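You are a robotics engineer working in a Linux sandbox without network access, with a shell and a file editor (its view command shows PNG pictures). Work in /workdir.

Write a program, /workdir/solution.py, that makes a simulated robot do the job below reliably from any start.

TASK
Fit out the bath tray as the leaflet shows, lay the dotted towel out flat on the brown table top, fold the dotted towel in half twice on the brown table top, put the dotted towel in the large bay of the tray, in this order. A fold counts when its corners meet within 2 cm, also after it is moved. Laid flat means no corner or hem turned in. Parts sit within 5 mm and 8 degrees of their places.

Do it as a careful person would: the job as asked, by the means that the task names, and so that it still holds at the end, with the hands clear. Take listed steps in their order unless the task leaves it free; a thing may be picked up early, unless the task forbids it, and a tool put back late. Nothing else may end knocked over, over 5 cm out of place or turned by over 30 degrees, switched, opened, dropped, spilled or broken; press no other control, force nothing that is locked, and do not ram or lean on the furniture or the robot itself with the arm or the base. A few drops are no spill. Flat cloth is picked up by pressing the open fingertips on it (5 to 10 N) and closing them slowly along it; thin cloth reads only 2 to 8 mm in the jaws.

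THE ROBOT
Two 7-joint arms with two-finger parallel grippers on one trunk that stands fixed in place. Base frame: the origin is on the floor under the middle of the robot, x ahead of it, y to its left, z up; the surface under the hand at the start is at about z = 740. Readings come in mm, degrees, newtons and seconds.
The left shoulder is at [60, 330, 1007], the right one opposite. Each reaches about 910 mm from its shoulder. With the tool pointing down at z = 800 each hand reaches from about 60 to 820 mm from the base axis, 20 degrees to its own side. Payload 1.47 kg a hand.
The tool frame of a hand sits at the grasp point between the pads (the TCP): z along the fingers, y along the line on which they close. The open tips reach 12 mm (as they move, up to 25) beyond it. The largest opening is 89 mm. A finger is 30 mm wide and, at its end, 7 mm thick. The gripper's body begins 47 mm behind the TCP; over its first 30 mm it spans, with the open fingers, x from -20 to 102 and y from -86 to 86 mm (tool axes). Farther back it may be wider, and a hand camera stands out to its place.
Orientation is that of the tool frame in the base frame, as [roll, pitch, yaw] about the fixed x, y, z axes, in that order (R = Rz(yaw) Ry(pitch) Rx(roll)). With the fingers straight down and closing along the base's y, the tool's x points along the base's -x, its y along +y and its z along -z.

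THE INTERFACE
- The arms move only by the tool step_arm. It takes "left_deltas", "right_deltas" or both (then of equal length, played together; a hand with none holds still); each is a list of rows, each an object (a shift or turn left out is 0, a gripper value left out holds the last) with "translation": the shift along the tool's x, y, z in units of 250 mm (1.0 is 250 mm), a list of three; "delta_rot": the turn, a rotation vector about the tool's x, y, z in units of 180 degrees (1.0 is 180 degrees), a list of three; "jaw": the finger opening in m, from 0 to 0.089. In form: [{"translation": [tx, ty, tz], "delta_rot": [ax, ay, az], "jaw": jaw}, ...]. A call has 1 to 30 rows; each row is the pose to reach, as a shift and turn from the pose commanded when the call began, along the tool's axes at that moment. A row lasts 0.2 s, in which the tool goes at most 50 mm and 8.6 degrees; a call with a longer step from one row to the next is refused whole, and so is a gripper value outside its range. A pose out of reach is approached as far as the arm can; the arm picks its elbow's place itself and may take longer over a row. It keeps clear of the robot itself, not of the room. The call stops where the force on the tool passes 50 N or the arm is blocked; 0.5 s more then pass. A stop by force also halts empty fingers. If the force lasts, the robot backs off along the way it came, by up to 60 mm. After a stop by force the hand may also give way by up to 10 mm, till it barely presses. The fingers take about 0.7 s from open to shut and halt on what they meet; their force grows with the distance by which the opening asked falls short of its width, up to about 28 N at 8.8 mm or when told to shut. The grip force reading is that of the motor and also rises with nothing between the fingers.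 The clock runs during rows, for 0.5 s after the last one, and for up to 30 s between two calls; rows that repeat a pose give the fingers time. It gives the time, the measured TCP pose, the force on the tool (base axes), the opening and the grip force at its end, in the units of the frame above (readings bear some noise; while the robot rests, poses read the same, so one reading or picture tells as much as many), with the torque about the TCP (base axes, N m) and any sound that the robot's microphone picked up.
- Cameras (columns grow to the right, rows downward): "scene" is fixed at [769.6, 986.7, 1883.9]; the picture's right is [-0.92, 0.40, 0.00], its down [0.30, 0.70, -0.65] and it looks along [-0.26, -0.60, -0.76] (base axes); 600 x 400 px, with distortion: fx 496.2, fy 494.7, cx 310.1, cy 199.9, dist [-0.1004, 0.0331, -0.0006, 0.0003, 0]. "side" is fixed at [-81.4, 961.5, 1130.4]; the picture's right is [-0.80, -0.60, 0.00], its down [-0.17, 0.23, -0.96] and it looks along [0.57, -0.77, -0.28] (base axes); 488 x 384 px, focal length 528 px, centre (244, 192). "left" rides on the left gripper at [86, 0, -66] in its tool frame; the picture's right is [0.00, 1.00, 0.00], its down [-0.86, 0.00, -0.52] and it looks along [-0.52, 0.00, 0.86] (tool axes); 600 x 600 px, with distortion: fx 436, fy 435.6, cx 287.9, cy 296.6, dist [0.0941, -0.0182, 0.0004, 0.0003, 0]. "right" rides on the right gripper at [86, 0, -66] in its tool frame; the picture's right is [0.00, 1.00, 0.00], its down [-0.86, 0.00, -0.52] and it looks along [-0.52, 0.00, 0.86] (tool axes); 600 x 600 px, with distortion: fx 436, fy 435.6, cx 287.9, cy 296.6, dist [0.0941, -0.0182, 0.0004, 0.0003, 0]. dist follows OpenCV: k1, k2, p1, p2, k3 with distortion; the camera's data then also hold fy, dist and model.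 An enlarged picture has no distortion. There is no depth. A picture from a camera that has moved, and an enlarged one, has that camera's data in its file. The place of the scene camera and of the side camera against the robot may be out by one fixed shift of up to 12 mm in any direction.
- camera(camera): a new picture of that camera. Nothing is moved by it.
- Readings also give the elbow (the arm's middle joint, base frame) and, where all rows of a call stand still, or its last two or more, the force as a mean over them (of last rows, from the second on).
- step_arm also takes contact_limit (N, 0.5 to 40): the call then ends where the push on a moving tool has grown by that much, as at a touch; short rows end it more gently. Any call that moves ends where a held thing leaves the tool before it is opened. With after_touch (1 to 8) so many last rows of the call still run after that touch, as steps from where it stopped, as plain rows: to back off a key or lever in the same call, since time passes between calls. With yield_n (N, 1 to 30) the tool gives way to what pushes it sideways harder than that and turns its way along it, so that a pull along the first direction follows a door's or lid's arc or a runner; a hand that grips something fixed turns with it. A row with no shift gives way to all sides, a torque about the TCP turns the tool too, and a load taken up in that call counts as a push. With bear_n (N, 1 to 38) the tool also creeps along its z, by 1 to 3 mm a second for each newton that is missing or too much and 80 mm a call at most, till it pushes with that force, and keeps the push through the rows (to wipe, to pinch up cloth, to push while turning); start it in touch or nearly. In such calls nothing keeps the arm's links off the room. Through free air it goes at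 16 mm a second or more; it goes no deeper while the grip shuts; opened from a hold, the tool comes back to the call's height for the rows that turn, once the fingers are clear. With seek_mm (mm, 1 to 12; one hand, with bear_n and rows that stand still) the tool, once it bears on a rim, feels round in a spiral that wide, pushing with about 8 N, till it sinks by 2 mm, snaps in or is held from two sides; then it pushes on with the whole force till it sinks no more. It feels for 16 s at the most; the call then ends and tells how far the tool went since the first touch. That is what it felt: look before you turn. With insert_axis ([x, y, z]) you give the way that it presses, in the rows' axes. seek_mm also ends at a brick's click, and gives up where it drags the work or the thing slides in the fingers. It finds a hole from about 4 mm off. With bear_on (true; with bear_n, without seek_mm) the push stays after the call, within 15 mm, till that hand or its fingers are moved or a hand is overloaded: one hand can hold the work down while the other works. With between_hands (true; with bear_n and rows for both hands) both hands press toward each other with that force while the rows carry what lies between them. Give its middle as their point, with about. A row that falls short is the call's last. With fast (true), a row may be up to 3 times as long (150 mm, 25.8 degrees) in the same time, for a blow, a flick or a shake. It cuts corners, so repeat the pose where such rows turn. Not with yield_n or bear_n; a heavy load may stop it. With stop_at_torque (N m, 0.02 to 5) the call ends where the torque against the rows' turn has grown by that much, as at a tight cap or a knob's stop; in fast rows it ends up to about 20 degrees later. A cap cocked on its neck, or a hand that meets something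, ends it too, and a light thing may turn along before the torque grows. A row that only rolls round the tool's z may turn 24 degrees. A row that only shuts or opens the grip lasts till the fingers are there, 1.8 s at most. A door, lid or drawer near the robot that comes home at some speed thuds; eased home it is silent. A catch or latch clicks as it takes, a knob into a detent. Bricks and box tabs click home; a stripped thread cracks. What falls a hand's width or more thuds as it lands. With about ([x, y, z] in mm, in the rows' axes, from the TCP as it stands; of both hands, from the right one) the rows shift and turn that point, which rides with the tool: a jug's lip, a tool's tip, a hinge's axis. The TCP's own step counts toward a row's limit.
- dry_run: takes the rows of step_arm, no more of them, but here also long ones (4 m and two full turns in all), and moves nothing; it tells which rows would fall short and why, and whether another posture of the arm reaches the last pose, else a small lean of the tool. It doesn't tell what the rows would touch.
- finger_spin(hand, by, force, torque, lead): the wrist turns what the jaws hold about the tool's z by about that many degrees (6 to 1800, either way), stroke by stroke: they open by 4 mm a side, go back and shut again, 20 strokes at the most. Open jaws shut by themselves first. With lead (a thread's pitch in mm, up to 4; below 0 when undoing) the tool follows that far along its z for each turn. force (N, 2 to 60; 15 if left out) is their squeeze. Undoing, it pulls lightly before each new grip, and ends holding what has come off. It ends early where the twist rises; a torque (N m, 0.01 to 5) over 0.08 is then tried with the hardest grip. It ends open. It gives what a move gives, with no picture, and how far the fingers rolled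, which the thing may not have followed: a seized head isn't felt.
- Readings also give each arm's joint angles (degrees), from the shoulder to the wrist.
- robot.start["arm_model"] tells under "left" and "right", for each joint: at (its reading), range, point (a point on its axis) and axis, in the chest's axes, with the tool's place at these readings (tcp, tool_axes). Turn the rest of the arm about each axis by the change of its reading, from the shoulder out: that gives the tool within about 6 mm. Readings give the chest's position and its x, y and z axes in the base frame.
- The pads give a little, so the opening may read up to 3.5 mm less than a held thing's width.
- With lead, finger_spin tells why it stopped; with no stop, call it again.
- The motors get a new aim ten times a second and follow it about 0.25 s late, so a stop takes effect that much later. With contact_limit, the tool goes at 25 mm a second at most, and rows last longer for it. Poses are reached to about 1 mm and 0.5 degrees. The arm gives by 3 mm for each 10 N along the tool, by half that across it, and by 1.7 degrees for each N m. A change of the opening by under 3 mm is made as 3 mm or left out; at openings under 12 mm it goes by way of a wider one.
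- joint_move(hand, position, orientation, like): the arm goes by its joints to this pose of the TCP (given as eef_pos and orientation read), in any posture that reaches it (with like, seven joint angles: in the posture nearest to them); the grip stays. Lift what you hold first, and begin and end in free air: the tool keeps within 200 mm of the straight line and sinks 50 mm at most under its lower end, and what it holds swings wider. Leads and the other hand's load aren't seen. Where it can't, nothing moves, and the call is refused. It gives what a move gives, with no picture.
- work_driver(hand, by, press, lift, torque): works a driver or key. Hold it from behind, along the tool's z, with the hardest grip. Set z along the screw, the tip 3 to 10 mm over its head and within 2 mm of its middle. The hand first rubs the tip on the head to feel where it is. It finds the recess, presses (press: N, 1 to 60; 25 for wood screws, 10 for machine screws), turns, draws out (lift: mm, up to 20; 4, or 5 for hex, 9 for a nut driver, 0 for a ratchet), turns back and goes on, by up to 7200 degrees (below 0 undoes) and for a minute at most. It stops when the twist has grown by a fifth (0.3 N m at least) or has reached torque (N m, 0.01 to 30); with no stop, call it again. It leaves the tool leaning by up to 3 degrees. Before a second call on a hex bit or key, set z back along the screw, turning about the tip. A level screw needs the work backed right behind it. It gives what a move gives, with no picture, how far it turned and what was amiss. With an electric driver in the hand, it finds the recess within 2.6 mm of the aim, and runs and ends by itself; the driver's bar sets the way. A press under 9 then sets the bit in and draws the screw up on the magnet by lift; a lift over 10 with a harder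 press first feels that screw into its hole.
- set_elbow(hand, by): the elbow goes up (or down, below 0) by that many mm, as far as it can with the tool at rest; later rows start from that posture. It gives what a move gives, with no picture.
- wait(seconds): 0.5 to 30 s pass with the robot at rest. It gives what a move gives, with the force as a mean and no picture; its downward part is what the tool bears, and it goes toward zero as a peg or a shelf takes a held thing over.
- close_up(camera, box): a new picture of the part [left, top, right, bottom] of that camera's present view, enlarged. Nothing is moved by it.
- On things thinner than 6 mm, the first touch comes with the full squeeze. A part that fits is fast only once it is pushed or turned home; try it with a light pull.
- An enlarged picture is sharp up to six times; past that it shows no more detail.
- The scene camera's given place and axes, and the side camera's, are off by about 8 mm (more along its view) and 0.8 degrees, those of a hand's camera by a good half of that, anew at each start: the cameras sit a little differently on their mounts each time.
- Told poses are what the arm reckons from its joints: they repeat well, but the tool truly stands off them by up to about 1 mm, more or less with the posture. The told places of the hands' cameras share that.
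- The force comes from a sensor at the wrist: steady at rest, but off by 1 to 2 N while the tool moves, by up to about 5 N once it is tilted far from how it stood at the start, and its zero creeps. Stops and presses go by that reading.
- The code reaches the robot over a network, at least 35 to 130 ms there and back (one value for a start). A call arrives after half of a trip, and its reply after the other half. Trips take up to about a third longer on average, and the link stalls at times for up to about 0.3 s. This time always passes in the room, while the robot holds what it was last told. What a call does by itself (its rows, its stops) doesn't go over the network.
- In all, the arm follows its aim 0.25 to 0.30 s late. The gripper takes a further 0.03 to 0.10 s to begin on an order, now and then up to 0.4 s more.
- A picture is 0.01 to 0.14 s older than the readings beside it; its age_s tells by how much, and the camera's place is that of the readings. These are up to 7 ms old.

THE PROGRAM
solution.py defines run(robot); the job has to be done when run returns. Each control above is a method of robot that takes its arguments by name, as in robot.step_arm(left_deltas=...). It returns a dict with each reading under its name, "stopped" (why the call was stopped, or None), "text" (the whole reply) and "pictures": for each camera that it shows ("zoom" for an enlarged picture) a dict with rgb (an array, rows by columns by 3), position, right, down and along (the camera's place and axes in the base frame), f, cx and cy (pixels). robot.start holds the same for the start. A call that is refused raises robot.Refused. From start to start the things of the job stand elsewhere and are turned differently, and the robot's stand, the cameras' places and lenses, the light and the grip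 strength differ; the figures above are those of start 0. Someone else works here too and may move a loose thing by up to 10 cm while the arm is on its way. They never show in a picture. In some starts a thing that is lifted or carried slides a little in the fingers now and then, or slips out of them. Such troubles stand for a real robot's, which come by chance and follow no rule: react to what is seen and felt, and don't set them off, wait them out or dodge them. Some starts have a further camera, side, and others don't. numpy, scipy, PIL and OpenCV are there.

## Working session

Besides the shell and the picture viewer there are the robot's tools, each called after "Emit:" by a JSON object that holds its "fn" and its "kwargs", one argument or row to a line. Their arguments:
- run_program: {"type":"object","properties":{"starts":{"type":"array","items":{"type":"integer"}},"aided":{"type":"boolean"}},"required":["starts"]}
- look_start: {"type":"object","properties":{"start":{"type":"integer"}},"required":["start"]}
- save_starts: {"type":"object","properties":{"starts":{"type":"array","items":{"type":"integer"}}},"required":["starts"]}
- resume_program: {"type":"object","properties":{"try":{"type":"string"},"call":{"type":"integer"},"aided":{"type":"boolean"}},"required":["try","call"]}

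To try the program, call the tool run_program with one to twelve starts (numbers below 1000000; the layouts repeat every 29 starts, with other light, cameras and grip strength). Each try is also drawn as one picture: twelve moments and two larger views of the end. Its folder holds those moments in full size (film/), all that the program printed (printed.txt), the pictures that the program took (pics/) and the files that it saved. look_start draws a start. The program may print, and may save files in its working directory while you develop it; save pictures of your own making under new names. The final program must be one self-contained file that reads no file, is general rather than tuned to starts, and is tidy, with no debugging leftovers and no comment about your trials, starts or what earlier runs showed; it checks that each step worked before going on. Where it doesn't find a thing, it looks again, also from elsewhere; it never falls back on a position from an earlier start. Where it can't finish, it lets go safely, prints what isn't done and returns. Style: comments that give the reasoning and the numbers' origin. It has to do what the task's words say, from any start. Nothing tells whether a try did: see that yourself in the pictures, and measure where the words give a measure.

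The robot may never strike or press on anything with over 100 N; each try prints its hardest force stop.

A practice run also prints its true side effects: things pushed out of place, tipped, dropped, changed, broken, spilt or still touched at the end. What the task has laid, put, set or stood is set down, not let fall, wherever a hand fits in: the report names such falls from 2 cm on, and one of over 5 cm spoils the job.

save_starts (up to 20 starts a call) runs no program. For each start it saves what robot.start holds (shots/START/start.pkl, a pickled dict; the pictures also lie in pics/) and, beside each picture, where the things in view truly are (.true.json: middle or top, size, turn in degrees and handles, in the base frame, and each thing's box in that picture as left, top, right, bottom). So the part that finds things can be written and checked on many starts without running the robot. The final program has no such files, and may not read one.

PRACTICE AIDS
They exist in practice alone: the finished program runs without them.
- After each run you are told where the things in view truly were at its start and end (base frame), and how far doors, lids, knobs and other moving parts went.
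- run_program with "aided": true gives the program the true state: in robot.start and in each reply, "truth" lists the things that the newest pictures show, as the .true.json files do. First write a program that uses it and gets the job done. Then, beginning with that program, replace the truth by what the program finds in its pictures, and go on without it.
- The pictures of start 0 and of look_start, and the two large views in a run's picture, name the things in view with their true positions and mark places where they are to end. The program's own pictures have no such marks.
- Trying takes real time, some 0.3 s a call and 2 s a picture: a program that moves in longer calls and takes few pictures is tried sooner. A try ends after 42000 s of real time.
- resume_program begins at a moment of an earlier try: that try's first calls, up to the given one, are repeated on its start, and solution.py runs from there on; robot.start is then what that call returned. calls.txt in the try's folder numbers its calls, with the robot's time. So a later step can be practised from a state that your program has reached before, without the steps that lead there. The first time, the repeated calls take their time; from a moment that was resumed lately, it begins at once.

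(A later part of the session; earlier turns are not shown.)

```bash
cd /workdir; ls; ls src tools exp; wc -l src/*.py
```

```text
__pycache__
exp
pics
runs
shots
solution.py
src
start0
tools
exp:
e2.py
e3.py
lib0.py
lib1.py
quick.py
t1.py
t2.py
tlib.py

src:
a_rig.py
b_models.py
c_vision.py
d_scene.py
e_cell.py
f_parts.py
g_cloth.py
h_towel.py
z_run.py

tools:
brief.py
build.sh
ctops.py
cview.py
dev.py
layouts.pkl
mock.py
mocktest.py
part.sh
pinches.py
rooms.pkl
rooms.py
sheet.py
sub.py
sum.sh
tops.py
vload.py
  213 src/a_rig.py
  144 src/b_models.py
  240 src/c_vision.py
   99 src/d_scene.py
  284 src/e_cell.py
  299 src/f_parts.py
  135 src/g_cloth.py
  409 src/h_towel.py
    9 src/z_run.py
 1832 total
```

```bash
cd /workdir; cat src/h_towel.py
```

```text
# ---------------------------------------------------------------------------------------------
# Handling the towel
# ---------------------------------------------------------------------------------------------

BITE = 36.0             # how far in from a corner the inner pad comes down
FOLD_BITE = 34.0
END_BITE = 34.0
CREASE_BITE = 44.0
OUTSIDE = 10.0          # how far off the cloth the outer pad comes down
AHEAD, LEFTWARD = np.eye(2)


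def fingertips(pose):
    return pose[:3] + tool_axes(pose)[:, 2] * tip_length(0)


def tip_pose(hand, point, heading, lean=(0, 0)):
    """The pose with the shut fingertips at this point, leaning if it is too far or too near."""
    pose = np.array([*point, heading, *lean], float)
    outward = unit(pose[:2] - shoulder(hand)[:2])
    for _ in range(20):
        pose[:3] += point - fingertips(pose)
        spare = spare_reach(hand, pose)
        if 14 < spare < 500:
            break
        pose[4:] += 2 * outward * np.sign(100 - spare)
    return pose


def corner_way(hand, marks, across, forward, facing, share):
    """Poses that carry a corner without twisting it; marks are (point, slope of the free hem).

    The hem that is spanned runs along `across`. The other one leaves the jaws ahead (slope 0),
    downward (90) or behind (180). The cloth stays smooth if the pads' lower edge halves the angle
    between the two; `facing` tells which way the tool's x then points.
    """
    way = []
    for point, slope in marks:
        cos, sin = toward(slope)
        edge = facing * unit(at_height(across - share * cos * forward, 0.7 * sin))
        down = unit(edge * edge[2] - UP)
        axes = np.array([edge, np.cross(down, edge), down]).T
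        pose = pose_from(point, axes, way[-1][3]) if way else in_range(hand, pose_from(point, axes, 0))
        way.append(tip_pose(hand, point, pose[3], pose[4:]))
    return way


def arc(start, end, thickness):
    """Marks on a half circle over the crease, flattened a little so that nothing is pulled."""
    radius = norm(end - start) / 2
    return [(at_height(start + (end - start) * (1 - toward(angle)[0]) / 2,
                       TABLE + thickness * angle / 180 + 0.88 * radius * toward(angle)[1]), angle)
            for angle in range(30, 181, 30)]


class Pinch:
    """A hand's way to take a tip: the jaws close along the way into the cloth."""

    def __init__(self, hand, tip, facing, bite, layers=1):
        self.hand, self.tip, self.facing, self.bite, self.layers = hand, tip, facing, bite, layers
        self.opening = bite + OUTSIDE
        point = at_height(tip.bite(bite - self.opening / 2), TABLE)
        pose = in_range(hand, [*point, angle_of(tip.inward) + 90 * facing, 0, 0])
        roll = wrist_roll(hand, pose)
        heading = pose[3] + SIDE[hand] * (np.clip(roll, -158, 158) - roll)
        self.inward = toward(heading - 90 * facing)
        # Over several layers, 1.8 thick each, it leans so that the outer finger meets the table.
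        lean = self.inward * np.degrees(1.8 * (layers - 1) / self.opening)
        self.pose = tip_pose(hand, point, heading, lean)
        self.strain = norm(self.pose[4:] - lean)
        self.hover = tip_pose(hand, point + 140 * UP, heading)


class Folder:
    """Spreads the towel, folds it and puts it in the tray."""

    def __init__(self, cell):
        self.cell = cell
        self.centre = np.median(cell.heap, 0)[:2]
        cell.heap = np.empty((0, 3))
        self.holds = {}         # by hand: the pinch with which it has the towel
        self.shunned = []       # places where pinching has led nowhere

    # Looking -----------------------------------------------------------------------------------

    def overview(self, height):
        """See the whole towel from above, with a hand that holds nothing."""
        cell = self.cell
        hand = 'right' if 'left' in self.holds else 'left'
        if OTHER[hand] not in self.holds:
            cell.park(OTHER[hand])
        for _ in range(3):
            view = cell.look_at(hand, at_height(self.centre - 30 * AHEAD, TABLE), height, 180, 10)
            cloth = Cloth(view, self.centre, 330, covers=cell.hand_parts(OTHER[hand]))
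            if cloth.area < 5000:
                raise Trouble('the towel is no longer where it was')
            last, self.centre = self.centre, cloth.box().mean(0)
            if self.holds or not cloth.cut.any() or norm(self.centre - last) < 30:
                break
        return cloth

    def flat_corners(self, cloth):
        """The four corners, in the order of `box`, if the towel lies flat."""
        found = [tip for tip in cloth.tips() if tip.hems is not None]
        if len(found) < 4 or cloth.area < 0.92 * LONG * SHORT:
            return None
        corners = [min(found, key=lambda corner: norm(corner.place - point)) for point in cloth.box()]
        return corners if len(set(corners)) == 4 else None

    # Taking and letting go ---------------------------------------------------------------------

    def is_clear(self, hand, way, opening, margin=4):
        points = self.cell.obstacles()
        return (all(reachable(hand, pose) for pose in way)
                and all(clearance(pose, opening, points) > margin for pose in way[::-1]))

    def can_pinch(self, pinch):
        return (pinch.strain < 7 and pinch.pose[0] > self.cell.table_edge
                and self.is_clear(pinch.hand, [pinch.hover, pinch.pose], pinch.opening))

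    def aim(self, pinch, leeway):
        """Go over the tip and find it again from close by."""
        cell, hand, tip = self.cell, pinch.hand, pinch.tip
        cell.travel(hand, pinch.hover, OPEN)
        cloth = Cloth(cell.look(hand), tip.place, 110, covers=cell.hand_parts(OTHER[hand]))
        near = [seen for seen in cloth.tips() if pinch.layers == 1
                and norm(seen.place - tip.place) < leeway and seen.inward @ tip.inward > 0.6]
        if near and (near[0].hems is not None or tip.hems is None or norm(near[0].place - tip.place) > 10):
            aimed = Pinch(hand, near[0], pinch.facing, pinch.bite)
            return aimed if self.can_pinch(aimed) else pinch
        if norm(cloth.outline - tip.place).min() > 18:
            raise Trouble('the towel has moved')
        return pinch

    def close_on(self, pinches):
        """Press the open fingertips down and sweep the cloth's edge in toward the inner one."""
        cell, opening = self.cell, pinches[0].opening
        cell.grip(opening, *[pinch.hand for pinch in pinches])
        cell.move({pinch.hand: shifted(pinch.pose, 20 * UP) for pinch in pinches})
        openings = np.r_[opening, np.arange(opening, 0, -6), 0, 0, 0]
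        # The tips reach farther as they shut, which they do a row late.
        rises = tip_length(np.minimum(openings + 5, opening)) - tip_length(opening)
        rises[1::2] += 0.2      # a row that moved the fingers alone would wait for them
        paths = {}
        for pinch in pinches:
            hand = pinch.hand
            cell.glide({hand: shifted(pinch.pose, -4 * UP)}, step=3.5, contact_limit=3)
            # Arm and pads give 0.45 mm a newton, so 3.5 mm past the first touch press with 8 N.
            low = cell.place(hand)[2] + 0.3 * max(cell.force(hand)[2], 0) - 3.5
            paths[hand] = [shifted(lifted_to(pinch.pose, low), [*pinch.inward * shut / 2, rise])
                           for shut, rise in zip(opening - openings, rises)]
        cell.play(paths, openings)
        cell.move({hand: shifted(path[-1], 25 * UP) for hand, path in paths.items()}, step=15)
        self.holds.update({pinch.hand: pinch for pinch in pinches if self.has_cloth(pinch.hand)})

    def has_cloth(self, hand):
        return self.cell.opening(hand) > 1.0

    def take(self, *pinches):
        """Pinch with these hands at once; one that misses looks and tries again."""
        for leeway in (25, 50, 50):
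            self.close_on([self.aim(pinch, leeway) for pinch in pinches])
            pinches = [pinch for pinch in pinches if pinch.hand not in self.holds]
            if not pinches:
                return
        raise Trouble(f'the {pinches[0].hand} hand does not get hold of the towel')

    def carry(self, ways, step=35):
        self.cell.move(ways, step=step)
        if not all(map(self.has_cloth, self.holds)):
            raise Trouble('the towel slipped out')

    def let_go(self, outwards, opening=46):
        """Open while drawing outward, which leaves the pinched end room to spring flat."""
        cell, ways = self.cell, {}
        for hand, outward in outwards.items():
            pose = cell.pose(hand)
            for share in (1, 0.6, 0.3, 0):
                ways[hand] = [tip_pose(hand, fingertips(pose) + [*share * draw * outward, rise], pose[3], pose[4:])
                              for draw, rise in ((16, 0), (22, 25), (10, 120))]
                if all(clearance(each, opening, cell.obstacles(TRAY)) > 4 for each in ways[hand]):
                    break
        cell.play({hand: np.linspace(cell.pose(hand), way[0], 5) for hand, way in ways.items()}, [opening] * 5)
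        for hand in outwards:
            self.holds.pop(hand, None)
        cell.move({hand: way[1:] for hand, way in ways.items()}, step=35)

    # Spreading ---------------------------------------------------------------------------------

    def merit(self, pair):
        """How much two pinches promise: most do two true corners with a long hem between them."""
        poses = [self.cell.pose(pinch.hand) if pinch.hand in self.holds else pinch.pose for pinch in pair]
        line = (poses[0] - poses[1])[:2]
        swing = wrap(angle_of(line) - 90)
        if not 190 < norm(line) < LONG + 20 or abs(swing) > 120:
            return -np.inf
        merit = min(norm(line), 330) / 600 - abs(swing) / 900
        for pinch in pair:
            if pinch.hand not in self.holds:
                tip, to_other = pinch.tip, -SIDE[pinch.hand] * unit(line)
                merit += tip.score - 0.4 * sum(norm(place - tip.place) < 40 for place in self.shunned)
                if tip.hems is not None:
                    merit += (tip.hems @ to_other > 0.85) @ [0.5, 0.2]
                # Turning to the hang should not wind the cloth round.
                natural = 180 * SIDE[pinch.hand] + swing + wrap(angle_of(tip.inward) - angle_of(to_other))
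                merit -= abs(pinch.pose[3] - natural) / 600
        return merit

    def choose(self, cloth):
        """Pinches for the empty hands; a single one if no two hands can take it at once."""
        tips, options = cloth.tips(), {}
        for hand in SIDE:
            pinches = (Pinch(hand, tip, facing, BITE) for tip in tips for facing in (1, -1))
            options[hand] = [self.holds[hand]] if hand in self.holds else list(filter(self.can_pinch, pinches))
        best = max(itertools.product(*options.values()), key=self.merit, default=None)
        if best and self.merit(best) > -1:
            return [pinch for pinch in best if pinch.hand not in self.holds]
        raise Trouble('the towel offers no place to take it by')

    def lay_ways(self, end, span, drop, facings, share):
        """From the hang down and ahead till the right hand is at `end`; the towel trails behind.

        The lower hem lands while the hands are already moving on, so it is not tucked under.
        """
        run = min(drop, SHORT - 0.7 * BITE)
        marks = [(run + 55, drop + 35, 90), (0.8 * run, 0.8 * drop, 100), (0.42 * run, 0.38 * drop, 130),
                 (35, 32, 165), (0, 7, 180)]
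        ways = {}
        for hand in SIDE:
            place = end + span * LEFTWARD * (hand == 'left')
            points = [(at_height(place - back * AHEAD, TABLE + height), slope) for back, height, slope in marks]
            ways[hand] = (corner_way(hand, points, -SIDE[hand] * LEFTWARD, AHEAD, facings[hand], share) if facings
                          else [tip_pose(hand, point, 180 * SIDE[hand]) for point, _ in points])
        return ways

    def find_room(self):
        """Where the flat towel's far right corner had best be, with room for the hands all round."""
        cell = self.cell
        nearest = np.array([cell.table_edge + SHORT, cell.things[TRAY].skin[:, 1].max()])
        inwards = grid((1, -1), (1, -1))

        def room(corner):
            tips = [Tip(corner + np.maximum(way * [1, -1], 0) * [-SHORT, LONG], way) for way in inwards]
            pinches = [Pinch(hand, tip, facing, FOLD_BITE) for tip, hand, facing
                       in zip(tips, ('right', 'left') * 2, (-1, 1, 1, -1))]
            gaps = [clearance(pinch.pose, pinch.opening, points) for pinch in pinches]
            gaps += [corner[0] - nearest[0] - 5, 2 * cKDTree(grid(*np.linspace(tips[0].place, tips[3].place, 30).T)).query(points[:, :2])[0].min()]
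            spares = np.array([spare_reach(pinch.hand, pinch.pose) for pinch in pinches])
            gaps += [spares.min() - 5, 505 - spares.max()]
            return -np.exp(-np.array(gaps) / 12).sum() - sum(pinch.strain for pinch in pinches)

        points = cell.obstacles()
        points = points[points[:, 2] < TABLE + 130][::2]
        return max(nearest + grid(range(10, 140, 8), range(45, 270, 20)), key=room)

    def plan_lay(self, span, drop, facings=None):
        end = self.corner + 0.7 * BITE * np.array([-1, 1])
        for shift, share in itertools.product(([0, 0], [-8, 10], [-16, 25], [-30, 45], [10, -10], [-45, 70]), (1, 0.6, 0.25)):
            ways = self.lay_ways(end + shift, span, drop, facings, share)
            if all(self.is_clear(hand, way, 46) for hand, way in ways.items()):
                return ways
        raise Trouble('there is no room to lay the towel')

    def stretch(self):
        """Hang the towel between the hands and part them till it is taut; gives the span."""
        cell = self.cell
        poses = {hand: cell.pose(hand) for hand in SIDE}
        left, right = (fingertips(pose) for pose in poses.values())
        line = (left - right)[:2]
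        span = min(norm(line) - 10, 340)
        start, top = (left + right) / 2, at_height(self.corner + [-260, LONG / 2], TABLE + 320)
        ways = {hand: [] for hand in SIDE}
        for share, rise in ((0, 0.25), (0.25, 0.65), (0.5, 0.9), (0.75, 1), (1, 1)):
            middle = start + (top - start) * [share, share, rise]
            half = toward(90 + (1 - share) * wrap(angle_of(line) - 90)) * (norm(line) + rise * (span - norm(line))) / 2
            for hand, pose in poses.items():
                ways[hand].append(tip_pose(hand, middle + SIDE[hand] * at_height(half, 0),
                                           pose[3] + share * (180 * SIDE[hand] - pose[3])))
        self.carry(ways, 45)
        cell.glide({hand: shifted(way[-1], [0, SIDE[hand] * (440 - span) / 2, 0]) for hand, way in ways.items()},
                   step=5, contact_limit=2.5)
        return norm(fingertips(cell.pose('left')) - fingertips(cell.pose('right')))

    def lay(self, span):
        """Lay the hanging towel on the table. Its span tells which corners the hands have."""
        hem = int(span < 320)
        if span < 415:
            facings = {}
            for hand, pinch in self.holds.items():
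                along = self.holds[OTHER[hand]].tip.place - pinch.tip.place if pinch.tip.hems is None else pinch.tip.hems[hem]
                facings[hand] = np.sign(tool_axes(pinch.pose)[:2, 0] @ along)
            ways = self.plan_lay(span - 10, (SHORT, LONG)[hem] - 0.7 * BITE, facings)
        else:
            ways = self.plan_lay(span - 10, 245)
        self.carry({hand: way[:1] for hand, way in ways.items()})
        self.hung()
        self.carry(ways)
        self.centre = np.mean([way[-1][:2] for way in ways.values()], 0) - 125 * AHEAD
        sure = [hand for hand, pinch in self.holds.items() if pinch.tip.hems is not None]
        kept = [] if 320 < span < 415 else sorted(sure, key=lambda hand: self.holds[hand].tip.score)[-1:]
        self.shunned = [ways[OTHER[hand]][-1][:2] for hand in kept]
        for hand in kept:
            self.holds[hand].tip.place = ways[hand][-1][:2]
        self.let_go({hand: unit(SIDE[hand] * LEFTWARD + (span < 415) * AHEAD) for hand in SIDE if hand not in kept})

    def hung(self):
        pass

    def spread(self, cloth):
        pinches = self.choose(cloth)
        self.shunned += [pinch.tip.place for pinch in pinches]
        self.take(*pinches)
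        self.lay(self.stretch())

    def recover(self):
        """Lay down what still hangs, let go of it and lift the hands clear."""
        cell = self.cell
        self.holds = {hand: pinch for hand, pinch in self.holds.items() if self.has_cloth(hand)}
        for hand in SIDE:
            if hand not in self.holds:
                cell.glide({hand: shifted(cell.pose(hand), max(900 - cell.place(hand)[2], 0) * UP)})
                cell.park(hand)
        if any(cell.place(hand)[2] > TABLE + 80 for hand in self.holds):
            ways = self.plan_lay(200, 300)
            cell.move({hand: ways[hand][1:] for hand in self.holds}, step=35)
            self.centre = np.mean([ways[hand][-1][:2] for hand in self.holds], 0) - 125 * AHEAD
        if self.holds:
            self.let_go({hand: 0 * AHEAD for hand in self.holds})

    # Folding -----------------------------------------------------------------------------------

    def plan_first_fold(self, corners):
        """Best the far hem comes to the near one, which leaves the towel within easy reach."""
        for (tips, goals), share in itertools.product(((corners[2:], corners[:2]), (corners[:2], corners[2:])), (1, 0.6, 0.25)):
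            pinches, ways = [], {}
            leftward = unit(tips[1].place - tips[0].place)
            for hand, tip, goal in zip(('right', 'left'), tips, goals):
                forward, across = unit(goal.place - tip.place), -SIDE[hand] * leftward
                pinches.append(Pinch(hand, tip, SIDE[hand] * np.sign(forward[0]), FOLD_BITE))
                ways[hand] = corner_way(hand, arc(tip.bite(FOLD_BITE), goal.bite(FOLD_BITE), 9), across, forward, 1, share)
            if all(self.can_pinch(pinch) and self.is_clear(pinch.hand, ways[pinch.hand], 46) for pinch in pinches):
                return pinches, ways, goals
        raise Trouble('the hands cannot fold the towel where it lies')

    def fold_first(self, corners):
        pinches, ways, goals = self.plan_first_fold(corners)
        self.take(*pinches)
        self.carry(ways, 30)
        self.hung()
        self.let_go({hand: -goal.inward for hand, goal in zip(ways, goals)})
        self.centre = (2 * self.centre + goals[0].place + goals[1].place) / 4

    def fold_second(self, cloth):
        cell, box = self.cell, cloth.box()
        right, left = box[0::2].mean(0), box[1::2].mean(0)
        tip, goal = Tip(left, right - left), Tip(right, left - right)
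        self.take(Pinch('left', tip, -1, END_BITE, 2))
        heading = cell.pose('left')[3]
        self.carry({'left': [tip_pose('left', point, heading) for point, _ in arc(tip.bite(END_BITE), goal.bite(END_BITE), 14)]}, 30)
        self.hung()
        self.let_go({'left': tip.inward})
        self.centre = self.centre + LONG / 4 * tip.inward

    def stow(self, cloth):
        cell, box = self.cell, cloth.box()
        right, left = box[0::2].mean(0), box[1::2].mean(0)
        tip, tray = Tip(left, right - left), cell.things[TRAY]
        cell.park('left')
        self.take(Pinch('right', tip, -1, CREASE_BITE, 4))
        heading, drop = cell.pose('right')[3], norm(right - left) - CREASE_BITE
        floor = tray.world([0, -30, -15])
        way = [tip_pose('right', at_height(tip.bite(depth), TABLE + height), heading) for depth, height in ((90, 110), (150, drop + 125))]
        end = norm(right - left) / 2 - CREASE_BITE
        marks = [(drop, drop + 120), (drop, drop + 12), (0.7 * drop, 0.8 * drop), (0.3 * drop, 0.42 * drop), (0, 14)]
        way += [tip_pose('right', floor + tray.axes @ [back - end, 0, height], wrap(tray.yaw) - 90) for back, height in marks]
        self.carry({'right': way[:4]})
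        self.hung()
        self.carry({'right': way[4:]}, 20)
        self.hung()
        self.let_go({'right': -0.4 * tray.axes[:2, 0]})
        cell.look_at('right', floor, 330, 180, 10)

    def run(self):
        self.corner = self.find_room()
        folds = 0
        for _ in range(ROUNDS):
            try:
                self.folds = folds
                cloth = self.overview((500, 440, 340)[folds])
                corners = not self.holds and self.flat_corners(cloth)
                if corners:
                    self.fold_first(corners)
                    folds = 1
                elif folds == 1:
                    self.fold_second(cloth)
                    folds = 2
                elif folds == 2:
                    return self.stow(cloth)
                else:
                    self.spread(cloth)
            except Trouble as trouble:
                print(f'Trying again: {trouble}.')
                self.recover()
        raise Trouble('the towel is not done')


ROUNDS = 7
```

```bash
cd /workdir; cat src/a_rig.py src/e_cell.py
```

```text
"""Fit out the bath tray, lay the dotted towel flat, fold it twice and stow it in the tray.

Everything is found with the two hand cameras: the fixed cameras stand anywhere in the room
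and are often hidden by the arms. Lengths are in mm, angles in degrees, forces in N, and
places are in the base frame unless a comment says otherwise.
"""
import itertools

import cv2
import numpy as np
from scipy.optimize import least_squares
from scipy.spatial import cKDTree
from scipy.spatial.transform import Rotation

TABLE = 740.0                       # height of the table top, from the robot's description
SIDE = {'left': 1, 'right': -1}     # sign of y on each arm's own side
OTHER = {'left': 'right', 'right': 'left'}
UP = np.array([0.0, 0.0, 1.0])
OPEN = 89.0                         # the largest finger opening


class Trouble(Exception):
    """A step did not work; the caller looks again and tries anew."""


# ---------------------------------------------------------------------------------------------
# Geometry
# ---------------------------------------------------------------------------------------------

def norm(vector):
    return np.linalg.norm(vector, axis=-1)


def unit(vector):
    vector = np.asarray(vector, float)
    return vector / (norm(vector)[..., None] + 1e-12)


def angle_of(vector):
    return np.degrees(np.arctan2(vector[1], vector[0]))


def toward(angle):
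    """The level unit vector(s) at this angle from the base's x."""
    return np.stack([np.cos(np.radians(angle)), np.sin(np.radians(angle))], -1)


def wrap(angle, period=360):
    return (angle + period / 2) % period - period / 2


def turn(vector):
    """Rotation matrix for a rotation vector in degrees."""
    return cv2.Rodrigues(np.radians(np.asarray(vector, float)))[0]


def at_height(xy, z):
    """Level point(s), or the x and y of 3-D ones, put at height z."""
    xy = np.asarray(xy, float)[..., :2]
    return np.concatenate([xy, np.broadcast_to(z, xy.shape[:-1])[..., None]], -1)


def grid(*axes):
    return np.stack(np.meshgrid(*axes, indexing='ij'), -1).reshape(-1, len(axes)).astype(float)


# ---------------------------------------------------------------------------------------------
# The arms
#
# A pose is [x, y, z, heading, lean x, lean y]. The heading is the direction of the tool's -x
# (the way the hand camera looks) with the fingers down; the lean then tips the fingers toward
# the base's x and y. Headings are not wrapped: they follow the last joint through its range.
# ---------------------------------------------------------------------------------------------

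def tool_axes(pose):
    return turn([pose[5], -pose[4], 0]) @ turn(UP * pose[3]) @ np.diag([-1.0, 1.0, -1.0])


def pose_from(place, axes, near):
    """The pose with these tool axes whose heading is within half a turn of `near`."""
    lean = unit(axes[:2, 2]) * np.degrees(np.arccos(np.clip(-axes[2, 2], -1, 1)))
    heading = angle_of(-turn([-lean[1], lean[0], 0]) @ axes[:, 0])
    return np.array([*place, near + wrap(heading - near), *lean])


def shifted(pose, shift):
    return np.array([*(np.asarray(pose[:3]) + shift), *pose[3:]])


def lifted_to(pose, z):
    return np.array([pose[0], pose[1], z, *pose[3:]])


def tip_length(opening):
    """How far the tips reach past the TCP: they swing on 55 mm links, from 12 (open) to 25."""
    return np.sqrt(55 ** 2 - (opening / 2 - 9) ** 2) - 30


def shoulder(hand):
    return np.array([60.0, SIDE[hand] * 330.0, 1007.0])


def wrist_roll(hand, pose):
    """About the last joint's angle; it is 0 with the camera on the side away from the shoulder."""
    return SIDE[hand] * (pose[3] - angle_of(pose[:3] - shoulder(hand))) - 180


def in_range(hand, pose):
    """The same pose, with the heading that lies within the last joint's one turn."""
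    pose = np.array(pose, float)
    roll = wrist_roll(hand, pose)
    pose[3] += SIDE[hand] * (wrap(roll) - roll)
    return pose


def spare_reach(hand, pose):
    """How much farther the arm could stretch.

    From arm_model: the wrist's centre lies 247 behind the TCP and 76 to the shoulder's side of
    the tool's axis, and upper arm and forearm are 649 long together.
    """
    along = tool_axes(pose)[:, 2]
    back = shoulder(hand) - (pose[:3] - 247 * along)
    return 649 - norm(back - 76 * unit(back - along * (back @ along)))


def reachable(hand, pose):
    """Neither stretched out nor folded up, and 10 degrees short of the last joint's stops."""
    return 12 < spare_reach(hand, pose) < 505 and abs(wrist_roll(hand, pose)) < 165


class Arms:
    """Moves the hands through poses and keeps the latest readings."""

    def __init__(self, robot):
        self.robot = robot
        self.readings = robot.start

    def call(self, control, **arguments):
        try:
            reply = getattr(self.robot, control)(**arguments)
        except self.robot.Refused as refusal:
            raise Trouble(f'{control} was refused: {refusal}') from refusal
        if 'left_eef_pos' in reply:
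            self.readings = reply
        return reply

    def place(self, hand):
        return np.array(self.readings[hand + '_eef_pos'])

    def axes(self, hand):
        angles = self.readings[hand + '_orientation']
        return Rotation.from_euler('xyz', angles, degrees=True).as_matrix()

    def opening(self, hand):
        return self.readings[hand + '_gripper_width']

    def force(self, hand):
        return np.array(self.readings[hand + '_contact_force'])

    def pose(self, hand):
        roll = self.readings[hand + '_joint angles'][6]
        near = angle_of(self.place(hand) - shoulder(hand)) + SIDE[hand] * (180 + roll)
        return pose_from(self.place(hand), self.axes(hand), near)

    def row(self, hand, pose, opening):
        axes = self.axes(hand)
        spin = Rotation.from_matrix(axes.T @ tool_axes(pose)).as_rotvec() / np.pi
        row = {'translation': ((pose[:3] - self.place(hand)) @ axes / 250).tolist(),
               'delta_rot': spin.tolist()}
        if opening is not None:
            row['jaw'] = float(opening) / 1000
        return row

    def play(self, paths, openings, **options):
        """Run one pose a row, 30 rows a call; gives the reason if the robot stopped early."""
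        for first in range(0, len(openings), 30):
            part = slice(first, first + 30)
            rows = {hand + '_deltas': [self.row(hand, *aim)
                                       for aim in zip(path[part], openings[part])]
                    for hand, path in paths.items()}
            stopped = self.call('step_arm', **rows, **options)['stopped']
            if stopped:
                return stopped
        return None

    def glide(self, ways, step=45.0, opening=None, **options):
        """Move each hand in straight lines through its poses, the hands keeping in step.

        A row may go 50 mm and 8.6 degrees; the rest is room for the gap between the measured
        and the commanded pose.
        """
        ways = {hand: np.vstack([self.pose(hand), way]) for hand, way in ways.items()}
        legs = np.diff(list(ways.values()), axis=1)
        counts = np.maximum(norm(legs[..., :3]) / step,
                            (abs(legs[..., 3]) + norm(legs[..., 4:])) / 7.7).max(0)
        marks = np.concatenate([[0], np.cumsum(np.floor(counts) + 1)])
        ticks = np.arange(1, marks[-1] + 1)
        paths = {hand: np.stack([np.interp(ticks, marks, column) for column in way.T], 1)
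                 for hand, way in ways.items()}
        return self.play(paths, [opening] * len(ticks), **options)

    def move(self, ways, **options):
        """Glide, and insist on arriving."""
        stopped = self.glide(ways, **options)
        if stopped:
            raise Trouble(f'the move was stopped: {stopped}')
        for hand, way in ways.items():
            if norm(np.atleast_2d(way)[-1, :3] - self.place(hand)) > 12:
                raise Trouble(f'the {hand} hand fell short')

    def grip(self, opening, *hands):
        self.call('step_arm', **{hand + '_deltas': [{'jaw': opening / 1000}] for hand in hands})


# ---------------------------------------------------------------------------------------------
# What stands where, and how to move and look among it
# ---------------------------------------------------------------------------------------------

PARTS = (SOAP, DISH, GREEN, ORANGE, PLAIN, STAND)   # easiest first: each one found is masked out
UPRIGHT = [np.eye(3)]

# Camera places and forward leans from which the hands see the table, well above the leaflet.
LOOKOUTS = {'left': [((520, 330, 1220), 20), ((740, 420, 1200), 26), ((700, 160, 1200), 26)],
            'right': [((520, -330, 1220), 20), ((720, -200, 1200), 32)]}
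MORE_LOOKOUTS = {'left': [((430, 520, 1150), 20), ((430, 120, 1150), 20), ((760, 300, 1120), 42)],
                 'right': [((500, -60, 1150), 20), ((620, -480, 1150), 26)]}


def is_sure(thing, strictness=1.0):
    """True matches score about 0.6 by their edges and as much again by their tint."""
    return thing is not None and thing.score > strictness * (0.72 if thing.shape.tint else 0.4)


def best_of(things):
    return max(filter(None, things), key=lambda thing: thing.score, default=None)


def camera_pose(hand, eye, heading, lean):
    """The pose that puts the hand's camera at `eye`."""
    pose = np.array([*eye, heading, *lean], float)
    return in_range(hand, shifted(pose, -tool_axes(pose) @ LENS))


def hand_blocks(opening):
    """Blocks round the fingertips, fingers, knuckles, body, camera and wrist (tool axes)."""
    tip, half = tip_length(opening), opening / 2
    return np.array([[(-15, -half - 12, tip - 40), (15, half + 12, tip)],
                     [(-18, -half - 22, tip - 50), (18, half + 22, tip - 40)],
                     [(-20, -half - 42, -110), (20, half + 42, tip - 50)],
                     [(-25, -55, -110), (40, 55, -47)],
                     [(40, -27, -110), (108, 27, -47)],
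                     [(-75, -55, -300), (60, 55, -110)]])


def hand_parts(pose, opening):
    """Points all over each of those blocks."""
    return [pose[:3] + grid(*np.linspace(low, high, 6).T) @ tool_axes(pose).T
            for low, high in hand_blocks(opening)]


def clearance(pose, opening, points):
    """The least gap between the hand and these points, or between its body and the table."""
    axes, blocks = tool_axes(pose), hand_blocks(opening)
    local = (points - pose[:3]) @ axes
    outside = np.maximum(blocks[:, :1] - local, local - blocks[:, 1:])
    lowest = pose[2] + (blocks[1:] * axes[2]).min(1).sum(1).min()
    return min(norm(np.maximum(outside, 0)).min(initial=500), lowest - TABLE)


class Cell(Arms):
    """The robot with its picture of the table."""

    def __init__(self, robot):
        super().__init__(robot)
        self.cameras = {hand: Camera() for hand in SIDE}
        self.things = {}                    # by shape, as last seen
        self.loads = {}                     # by hand: the part it holds, in the tool's axes
        self.leaflet = np.empty((0, 3))
        self.heap = np.empty((0, 3))        # points over the crumpled towel
        self.table_edge = None

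    # Moving ------------------------------------------------------------------------------------

    def obstacles(self, *but):
        skins = [thing.skin for shape, thing in self.things.items() if shape not in but]
        return np.vstack([self.leaflet, *skins])

    def hand_parts(self, hand):
        return hand_parts(self.pose(hand), self.opening(hand))

    def load_at(self, hand, pose):
        load, axes = self.loads[hand], tool_axes(pose)
        return Thing(load.shape, pose[:3] + axes @ load.centre, axes @ load.axes)

    def routes(self, hand, start, goal):
        """Ways from one pose to another: straight, then ever higher and farther round."""
        yield [goal]
        detours = ((0, 0), (-100, 0), (-50, 120), (-200, 0), (-50, 250), (80, 120))
        for (ahead, aside), rise in itertools.product(detours, (0, 45, 90, 150)):
            height = max(start[2], goal[2]) + rise
            first, last = lifted_to(start, height), lifted_to(goal, height)
            middle = (first[:3] + last[:3]) / 2 + [ahead, SIDE[hand] * aside, 0]
            detour = [np.array([*middle, *end[3:]]) for end in (first, last)] if ahead else []
            yield [first, *detour, last, goal]
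            if detour:
                yield [*detour, goal]
                yield [shifted((start + goal) / 2, [ahead, SIDE[hand] * aside, rise]), goal]

    def travel(self, hand, goal, opening=None):
        """Go through free air, by the first route that keeps the hand and its load clear."""
        points = np.vstack([self.obstacles(), self.heap, *self.hand_parts(OTHER[hand])])
        tree = cKDTree(points)
        widest = max(self.opening(hand), opening or 0)

        def gap(pose):
            if not 2 < spare_reach(hand, pose) < 518 or abs(wrist_roll(hand, pose)) > 175:
                return -50.0
            load = tree.query(self.load_at(hand, pose).skin)[0].min() if hand in self.loads else 99
            return min(clearance(pose, widest, points), load, 20)

        start = self.pose(hand)
        enough = min(max(gap(start), 3), gap(goal)) - 2
        best = (0, None)
        for route in self.routes(hand, start, goal):
            poses = [pose for a, b in zip([start, *route], route)
                     for pose in np.linspace(a, b, int(abs(b - a).max() / 20) + 2)[1:]]
            best = max(best, (min(map(gap, poses)), route), key=lambda pair: pair[0])
            if best[0] >= enough:
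                break
        if best[1] is None:
            raise Trouble(f'there is no clear way for the {hand} hand')
        self.move({hand: best[1]}, opening=opening)

    def park(self, hand):
        """Wait out on the arm's own side, out of the other hand's way and sight."""
        bearing = SIDE[hand] * 35
        roll = np.clip(wrist_roll(hand, self.pose(hand)), -120, 120)
        place = at_height(shoulder(hand)[:2] + 370 * toward(bearing), 1020)
        if norm(place - self.place(hand)) > 20:
            self.travel(hand, np.array([*place, bearing + SIDE[hand] * (180 + roll), 0, 0]), OPEN)

    # Looking -----------------------------------------------------------------------------------

    def look(self, hand):
        camera = self.cameras[hand]
        picture = self.call('camera', camera=hand)['pictures'][hand]
        view = View(picture, camera, self.place(hand), self.axes(hand), self.opening(hand))
        if camera.table_tones is None:
            # The upper half of the first view is mostly table, and what lies on it is paler.
            pixels = tones(blur(view.rgb[:300], 2)).reshape(-1, 3)
            camera.table_tones = np.median(pixels[pixels[:, 2] < np.quantile(pixels[:, 2], 0.7)], 0)
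        return view

    def look_from(self, hand, eye, lean):
        self.travel(hand, camera_pose(hand, eye, 180, (lean, 0)), OPEN)
        return self.look(hand)

    def look_at(self, hand, point, distance, heading, slant=31):
        """View a point from about this heading, `slant` degrees off the vertical."""
        points = np.vstack([self.obstacles(), self.heap, *self.hand_parts(OTHER[hand])])
        changes = grid(np.arange(-180, 180, 15), (0, -15, 15, -30), (0, 60, 120))
        for spin, tip, farther in sorted(changes, key=lambda change: abs(change) @ [1, 2, 0.5]):
            ahead = toward(heading + spin)
            way = toward(slant + tip)
            eye = point - (distance + farther) * np.array([*ahead * way[1], -way[0]])
            pose = camera_pose(hand, eye, heading + spin, ahead * (slant + tip - 31))
            if reachable(hand, pose) and clearance(pose, OPEN, points) > 20:
                self.travel(hand, pose, OPEN)
                return self.look(hand)
        raise Trouble(f'the {hand} hand cannot get a view of {np.round(point)}')

    def covers(self, shape):
        """What may hide part of this shape from a camera above."""
        top = self.things[shape].skin[:, 2].max() if shape in self.things else TABLE
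        others = [thing.skin for thing in self.things.values() if thing.shape is not shape]
        loads = [self.load_at(hand, self.pose(hand)).skin for hand in self.loads]
        return [skin for skin in others if skin[:, 2].max() > top + 3] + loads

    def recheck(self, view, shape):
        """Update a thing from this view, as it may have been moved; tells if it was found."""
        known, covers = self.things[shape], self.covers(shape)
        least = 0.3 if shape is TRAY else 0.6
        thing = confirm(view, known, 15, covers, least=least)
        if not is_sure(thing, 1.3):
            guess = known
            swing = min(shape.period / 2, 45) if abs(guess.axes[2, 2]) > 0.99 else 45
            for radius in (130, 40):
                guess = search(view, guess, radius, swing, 2.5 if shape is TRAY else 1.3, covers)
            thing = best_of([thing, confirm(view, guess, 8, covers)])
        if not is_sure(thing, 0.75 if norm(thing.centre - known.centre) < 8 else 1):
            return False
        for part in list(self.things.values()):
            if shape is TRAY and part.sunk:
                self.things[part.shape] = part.riding(known, thing)
        self.things[shape] = thing
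        return True

    def spot(self, views, shape, rests):
        """Search the table in these views for a part; tells if it was found."""
        self.things.pop(shape, None)
        low, high = np.array([self.table_edge, -700]), np.array([self.table_edge + 690, 740])
        covers = self.covers(shape) + [self.leaflet] * bool(len(self.leaflet))
        found = best_of(seek(view, shape, rests, low, high, covers) for view in views)
        if is_sure(found):
            self.things[shape] = found
        return shape in self.things

    def calibrate(self, hand, views, shapes):
        """Find how the camera truly sits on the hand: things stay put while the hand turns."""
        sightings = []
        for view in views:
            for shape in shapes:
                covers = self.covers(shape)
                if Sighting(view, self.things[shape], 1).share_in_sight > 0.3:
                    thing = confirm(view, self.things[shape], 30, covers, least=0.45)
                    if is_sure(thing):
                        sightings.append(Sighting(view, thing, 2.5, covers))
            for _ in range(2 * bool(sightings)):
                things = [self.things[shape] for shape in shapes]
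                self.things.update(zip(shapes, adjust(sightings, things, camera=view.camera)))
                sightings = [Sighting(each.view, self.things[each.thing.shape], 1.2,
                                      self.covers(each.thing.shape)) for each in sightings]

    def circle_over(self, hand, point, distance):
        """Views of one point from headings that lie far apart."""
        bearing = angle_of(point - shoulder(hand))
        return [self.look_at(hand, point, distance, bearing + SIDE[hand] * (180 + roll))
                for roll in (-140, -70, 10)]

    def survey(self):
        """Find the tray, the table's edge, the leaflet and the parts, and calibrate the cameras."""
        self.move({hand: lifted_to(self.pose(hand), 1100) for hand in SIDE}, opening=OPEN)
        views = {hand: [] for hand in SIDE}
        for hand in sorted(SIDE, key=lambda hand: SIDE[hand] * self.place(hand)[1]):
            eye, lean = LOOKOUTS[hand][0]
            pose = camera_pose(hand, eye, 180, (lean, 0))
            angles = Rotation.from_matrix(tool_axes(pose)).as_euler('xyz', degrees=True)
            # By the joints, so that both arms begin elbow up with the last joint mid-range.
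            self.call('joint_move', hand=hand, position=pose[:3].tolist(),
                      orientation=angles.tolist(), like=[0, -20, 0, 90, 0, 70, 0])
        for hand in ('right', 'left'):
            views[hand] = [self.look_from(hand, *lookout) for lookout in LOOKOUTS[hand]]
        self.find_tray(views['right'])
        tray = self.things[TRAY]
        every = views['left'] + views['right']
        nearest = tray.skin[:, 0].min()
        self.table_edge = find_table_edge(every, nearest - 20) or nearest
        self.find_leaflet(every)
        for shape in PARTS:
            self.spot(views['left'], shape, UPRIGHT)
        self.note_heap(every)

        parts = [shape for shape in PARTS if shape in self.things]
        if parts:
            handy = min((self.things[shape].centre for shape in parts),
                        key=lambda centre: norm(centre[:2] - (480, 330)))
            self.calibrate('left', views['left'] + self.circle_over('left', handy, 290), parts)
        self.park('left')
        self.calibrate('right', self.circle_over('right', tray.world([0, 80, 21]), 215), [TRAY])
        self.find_leaflet(every)
        self.note_heap(every)

    def find_tray(self, views):
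        more = (self.look_from('right', *lookout) for lookout in MORE_LOOKOUTS['right'])
        for view in itertools.chain(views, more):
            tray = search(view, Thing.on_table(TRAY, view.eye, UPRIGHT[0]), 240, 180, 3)
            self.things[TRAY] = confirm(view, tray, 12)
            if is_sure(self.things[TRAY]):
                return self.calibrate('right', [view], [TRAY])
        raise Trouble('the tray was not found')

    def find_leaflet(self, views):
        low, high = np.array([self.table_edge, -600]), np.array([self.table_edge + 690, 600])
        more = ([self.look_from(hand, *lookout) for lookout in MORE_LOOKOUTS[hand]]
                for hand in SIDE)
        for extra in itertools.chain([[]], more):
            views += extra
            leaflet = find_leaflet(views, low, high, [self.things[TRAY].skin])
            if leaflet is not None:
                self.leaflet = leaflet
                return
        raise Trouble('the leaflet was not found')

    def note_heap(self, views):
        """Mark where the crumpled towel lies: it rises to some 70 mm in its middle."""
        votes = 0
        for view in views:
            plan = Plan(view, (self.table_edge, -600), (1000, 600), TABLE + 15, 1.5, [self.leaflet])
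            votes = votes + plan.seen * (dotted_ground(plan) - 0.45)
        count, labels, stats, _ = cv2.connectedComponentsWithStats((votes > 0).astype(np.uint8))
        if count > 1:
            towel = labels == 1 + stats[1:, cv2.CC_STAT_AREA].argmax()
            towel = cv2.morphologyEx(towel.astype(np.uint8), cv2.MORPH_CLOSE, disc(14))
            depth = cv2.distanceTransform(cv2.dilate(towel, disc(3)), cv2.DIST_L2, 3)[::7, ::7]
            heights = TABLE + np.minimum(10 + 1.5 * plan.step * depth, 70)
            self.heap = at_height(plan.xy[::7, ::7], heights)[depth > 0]
```

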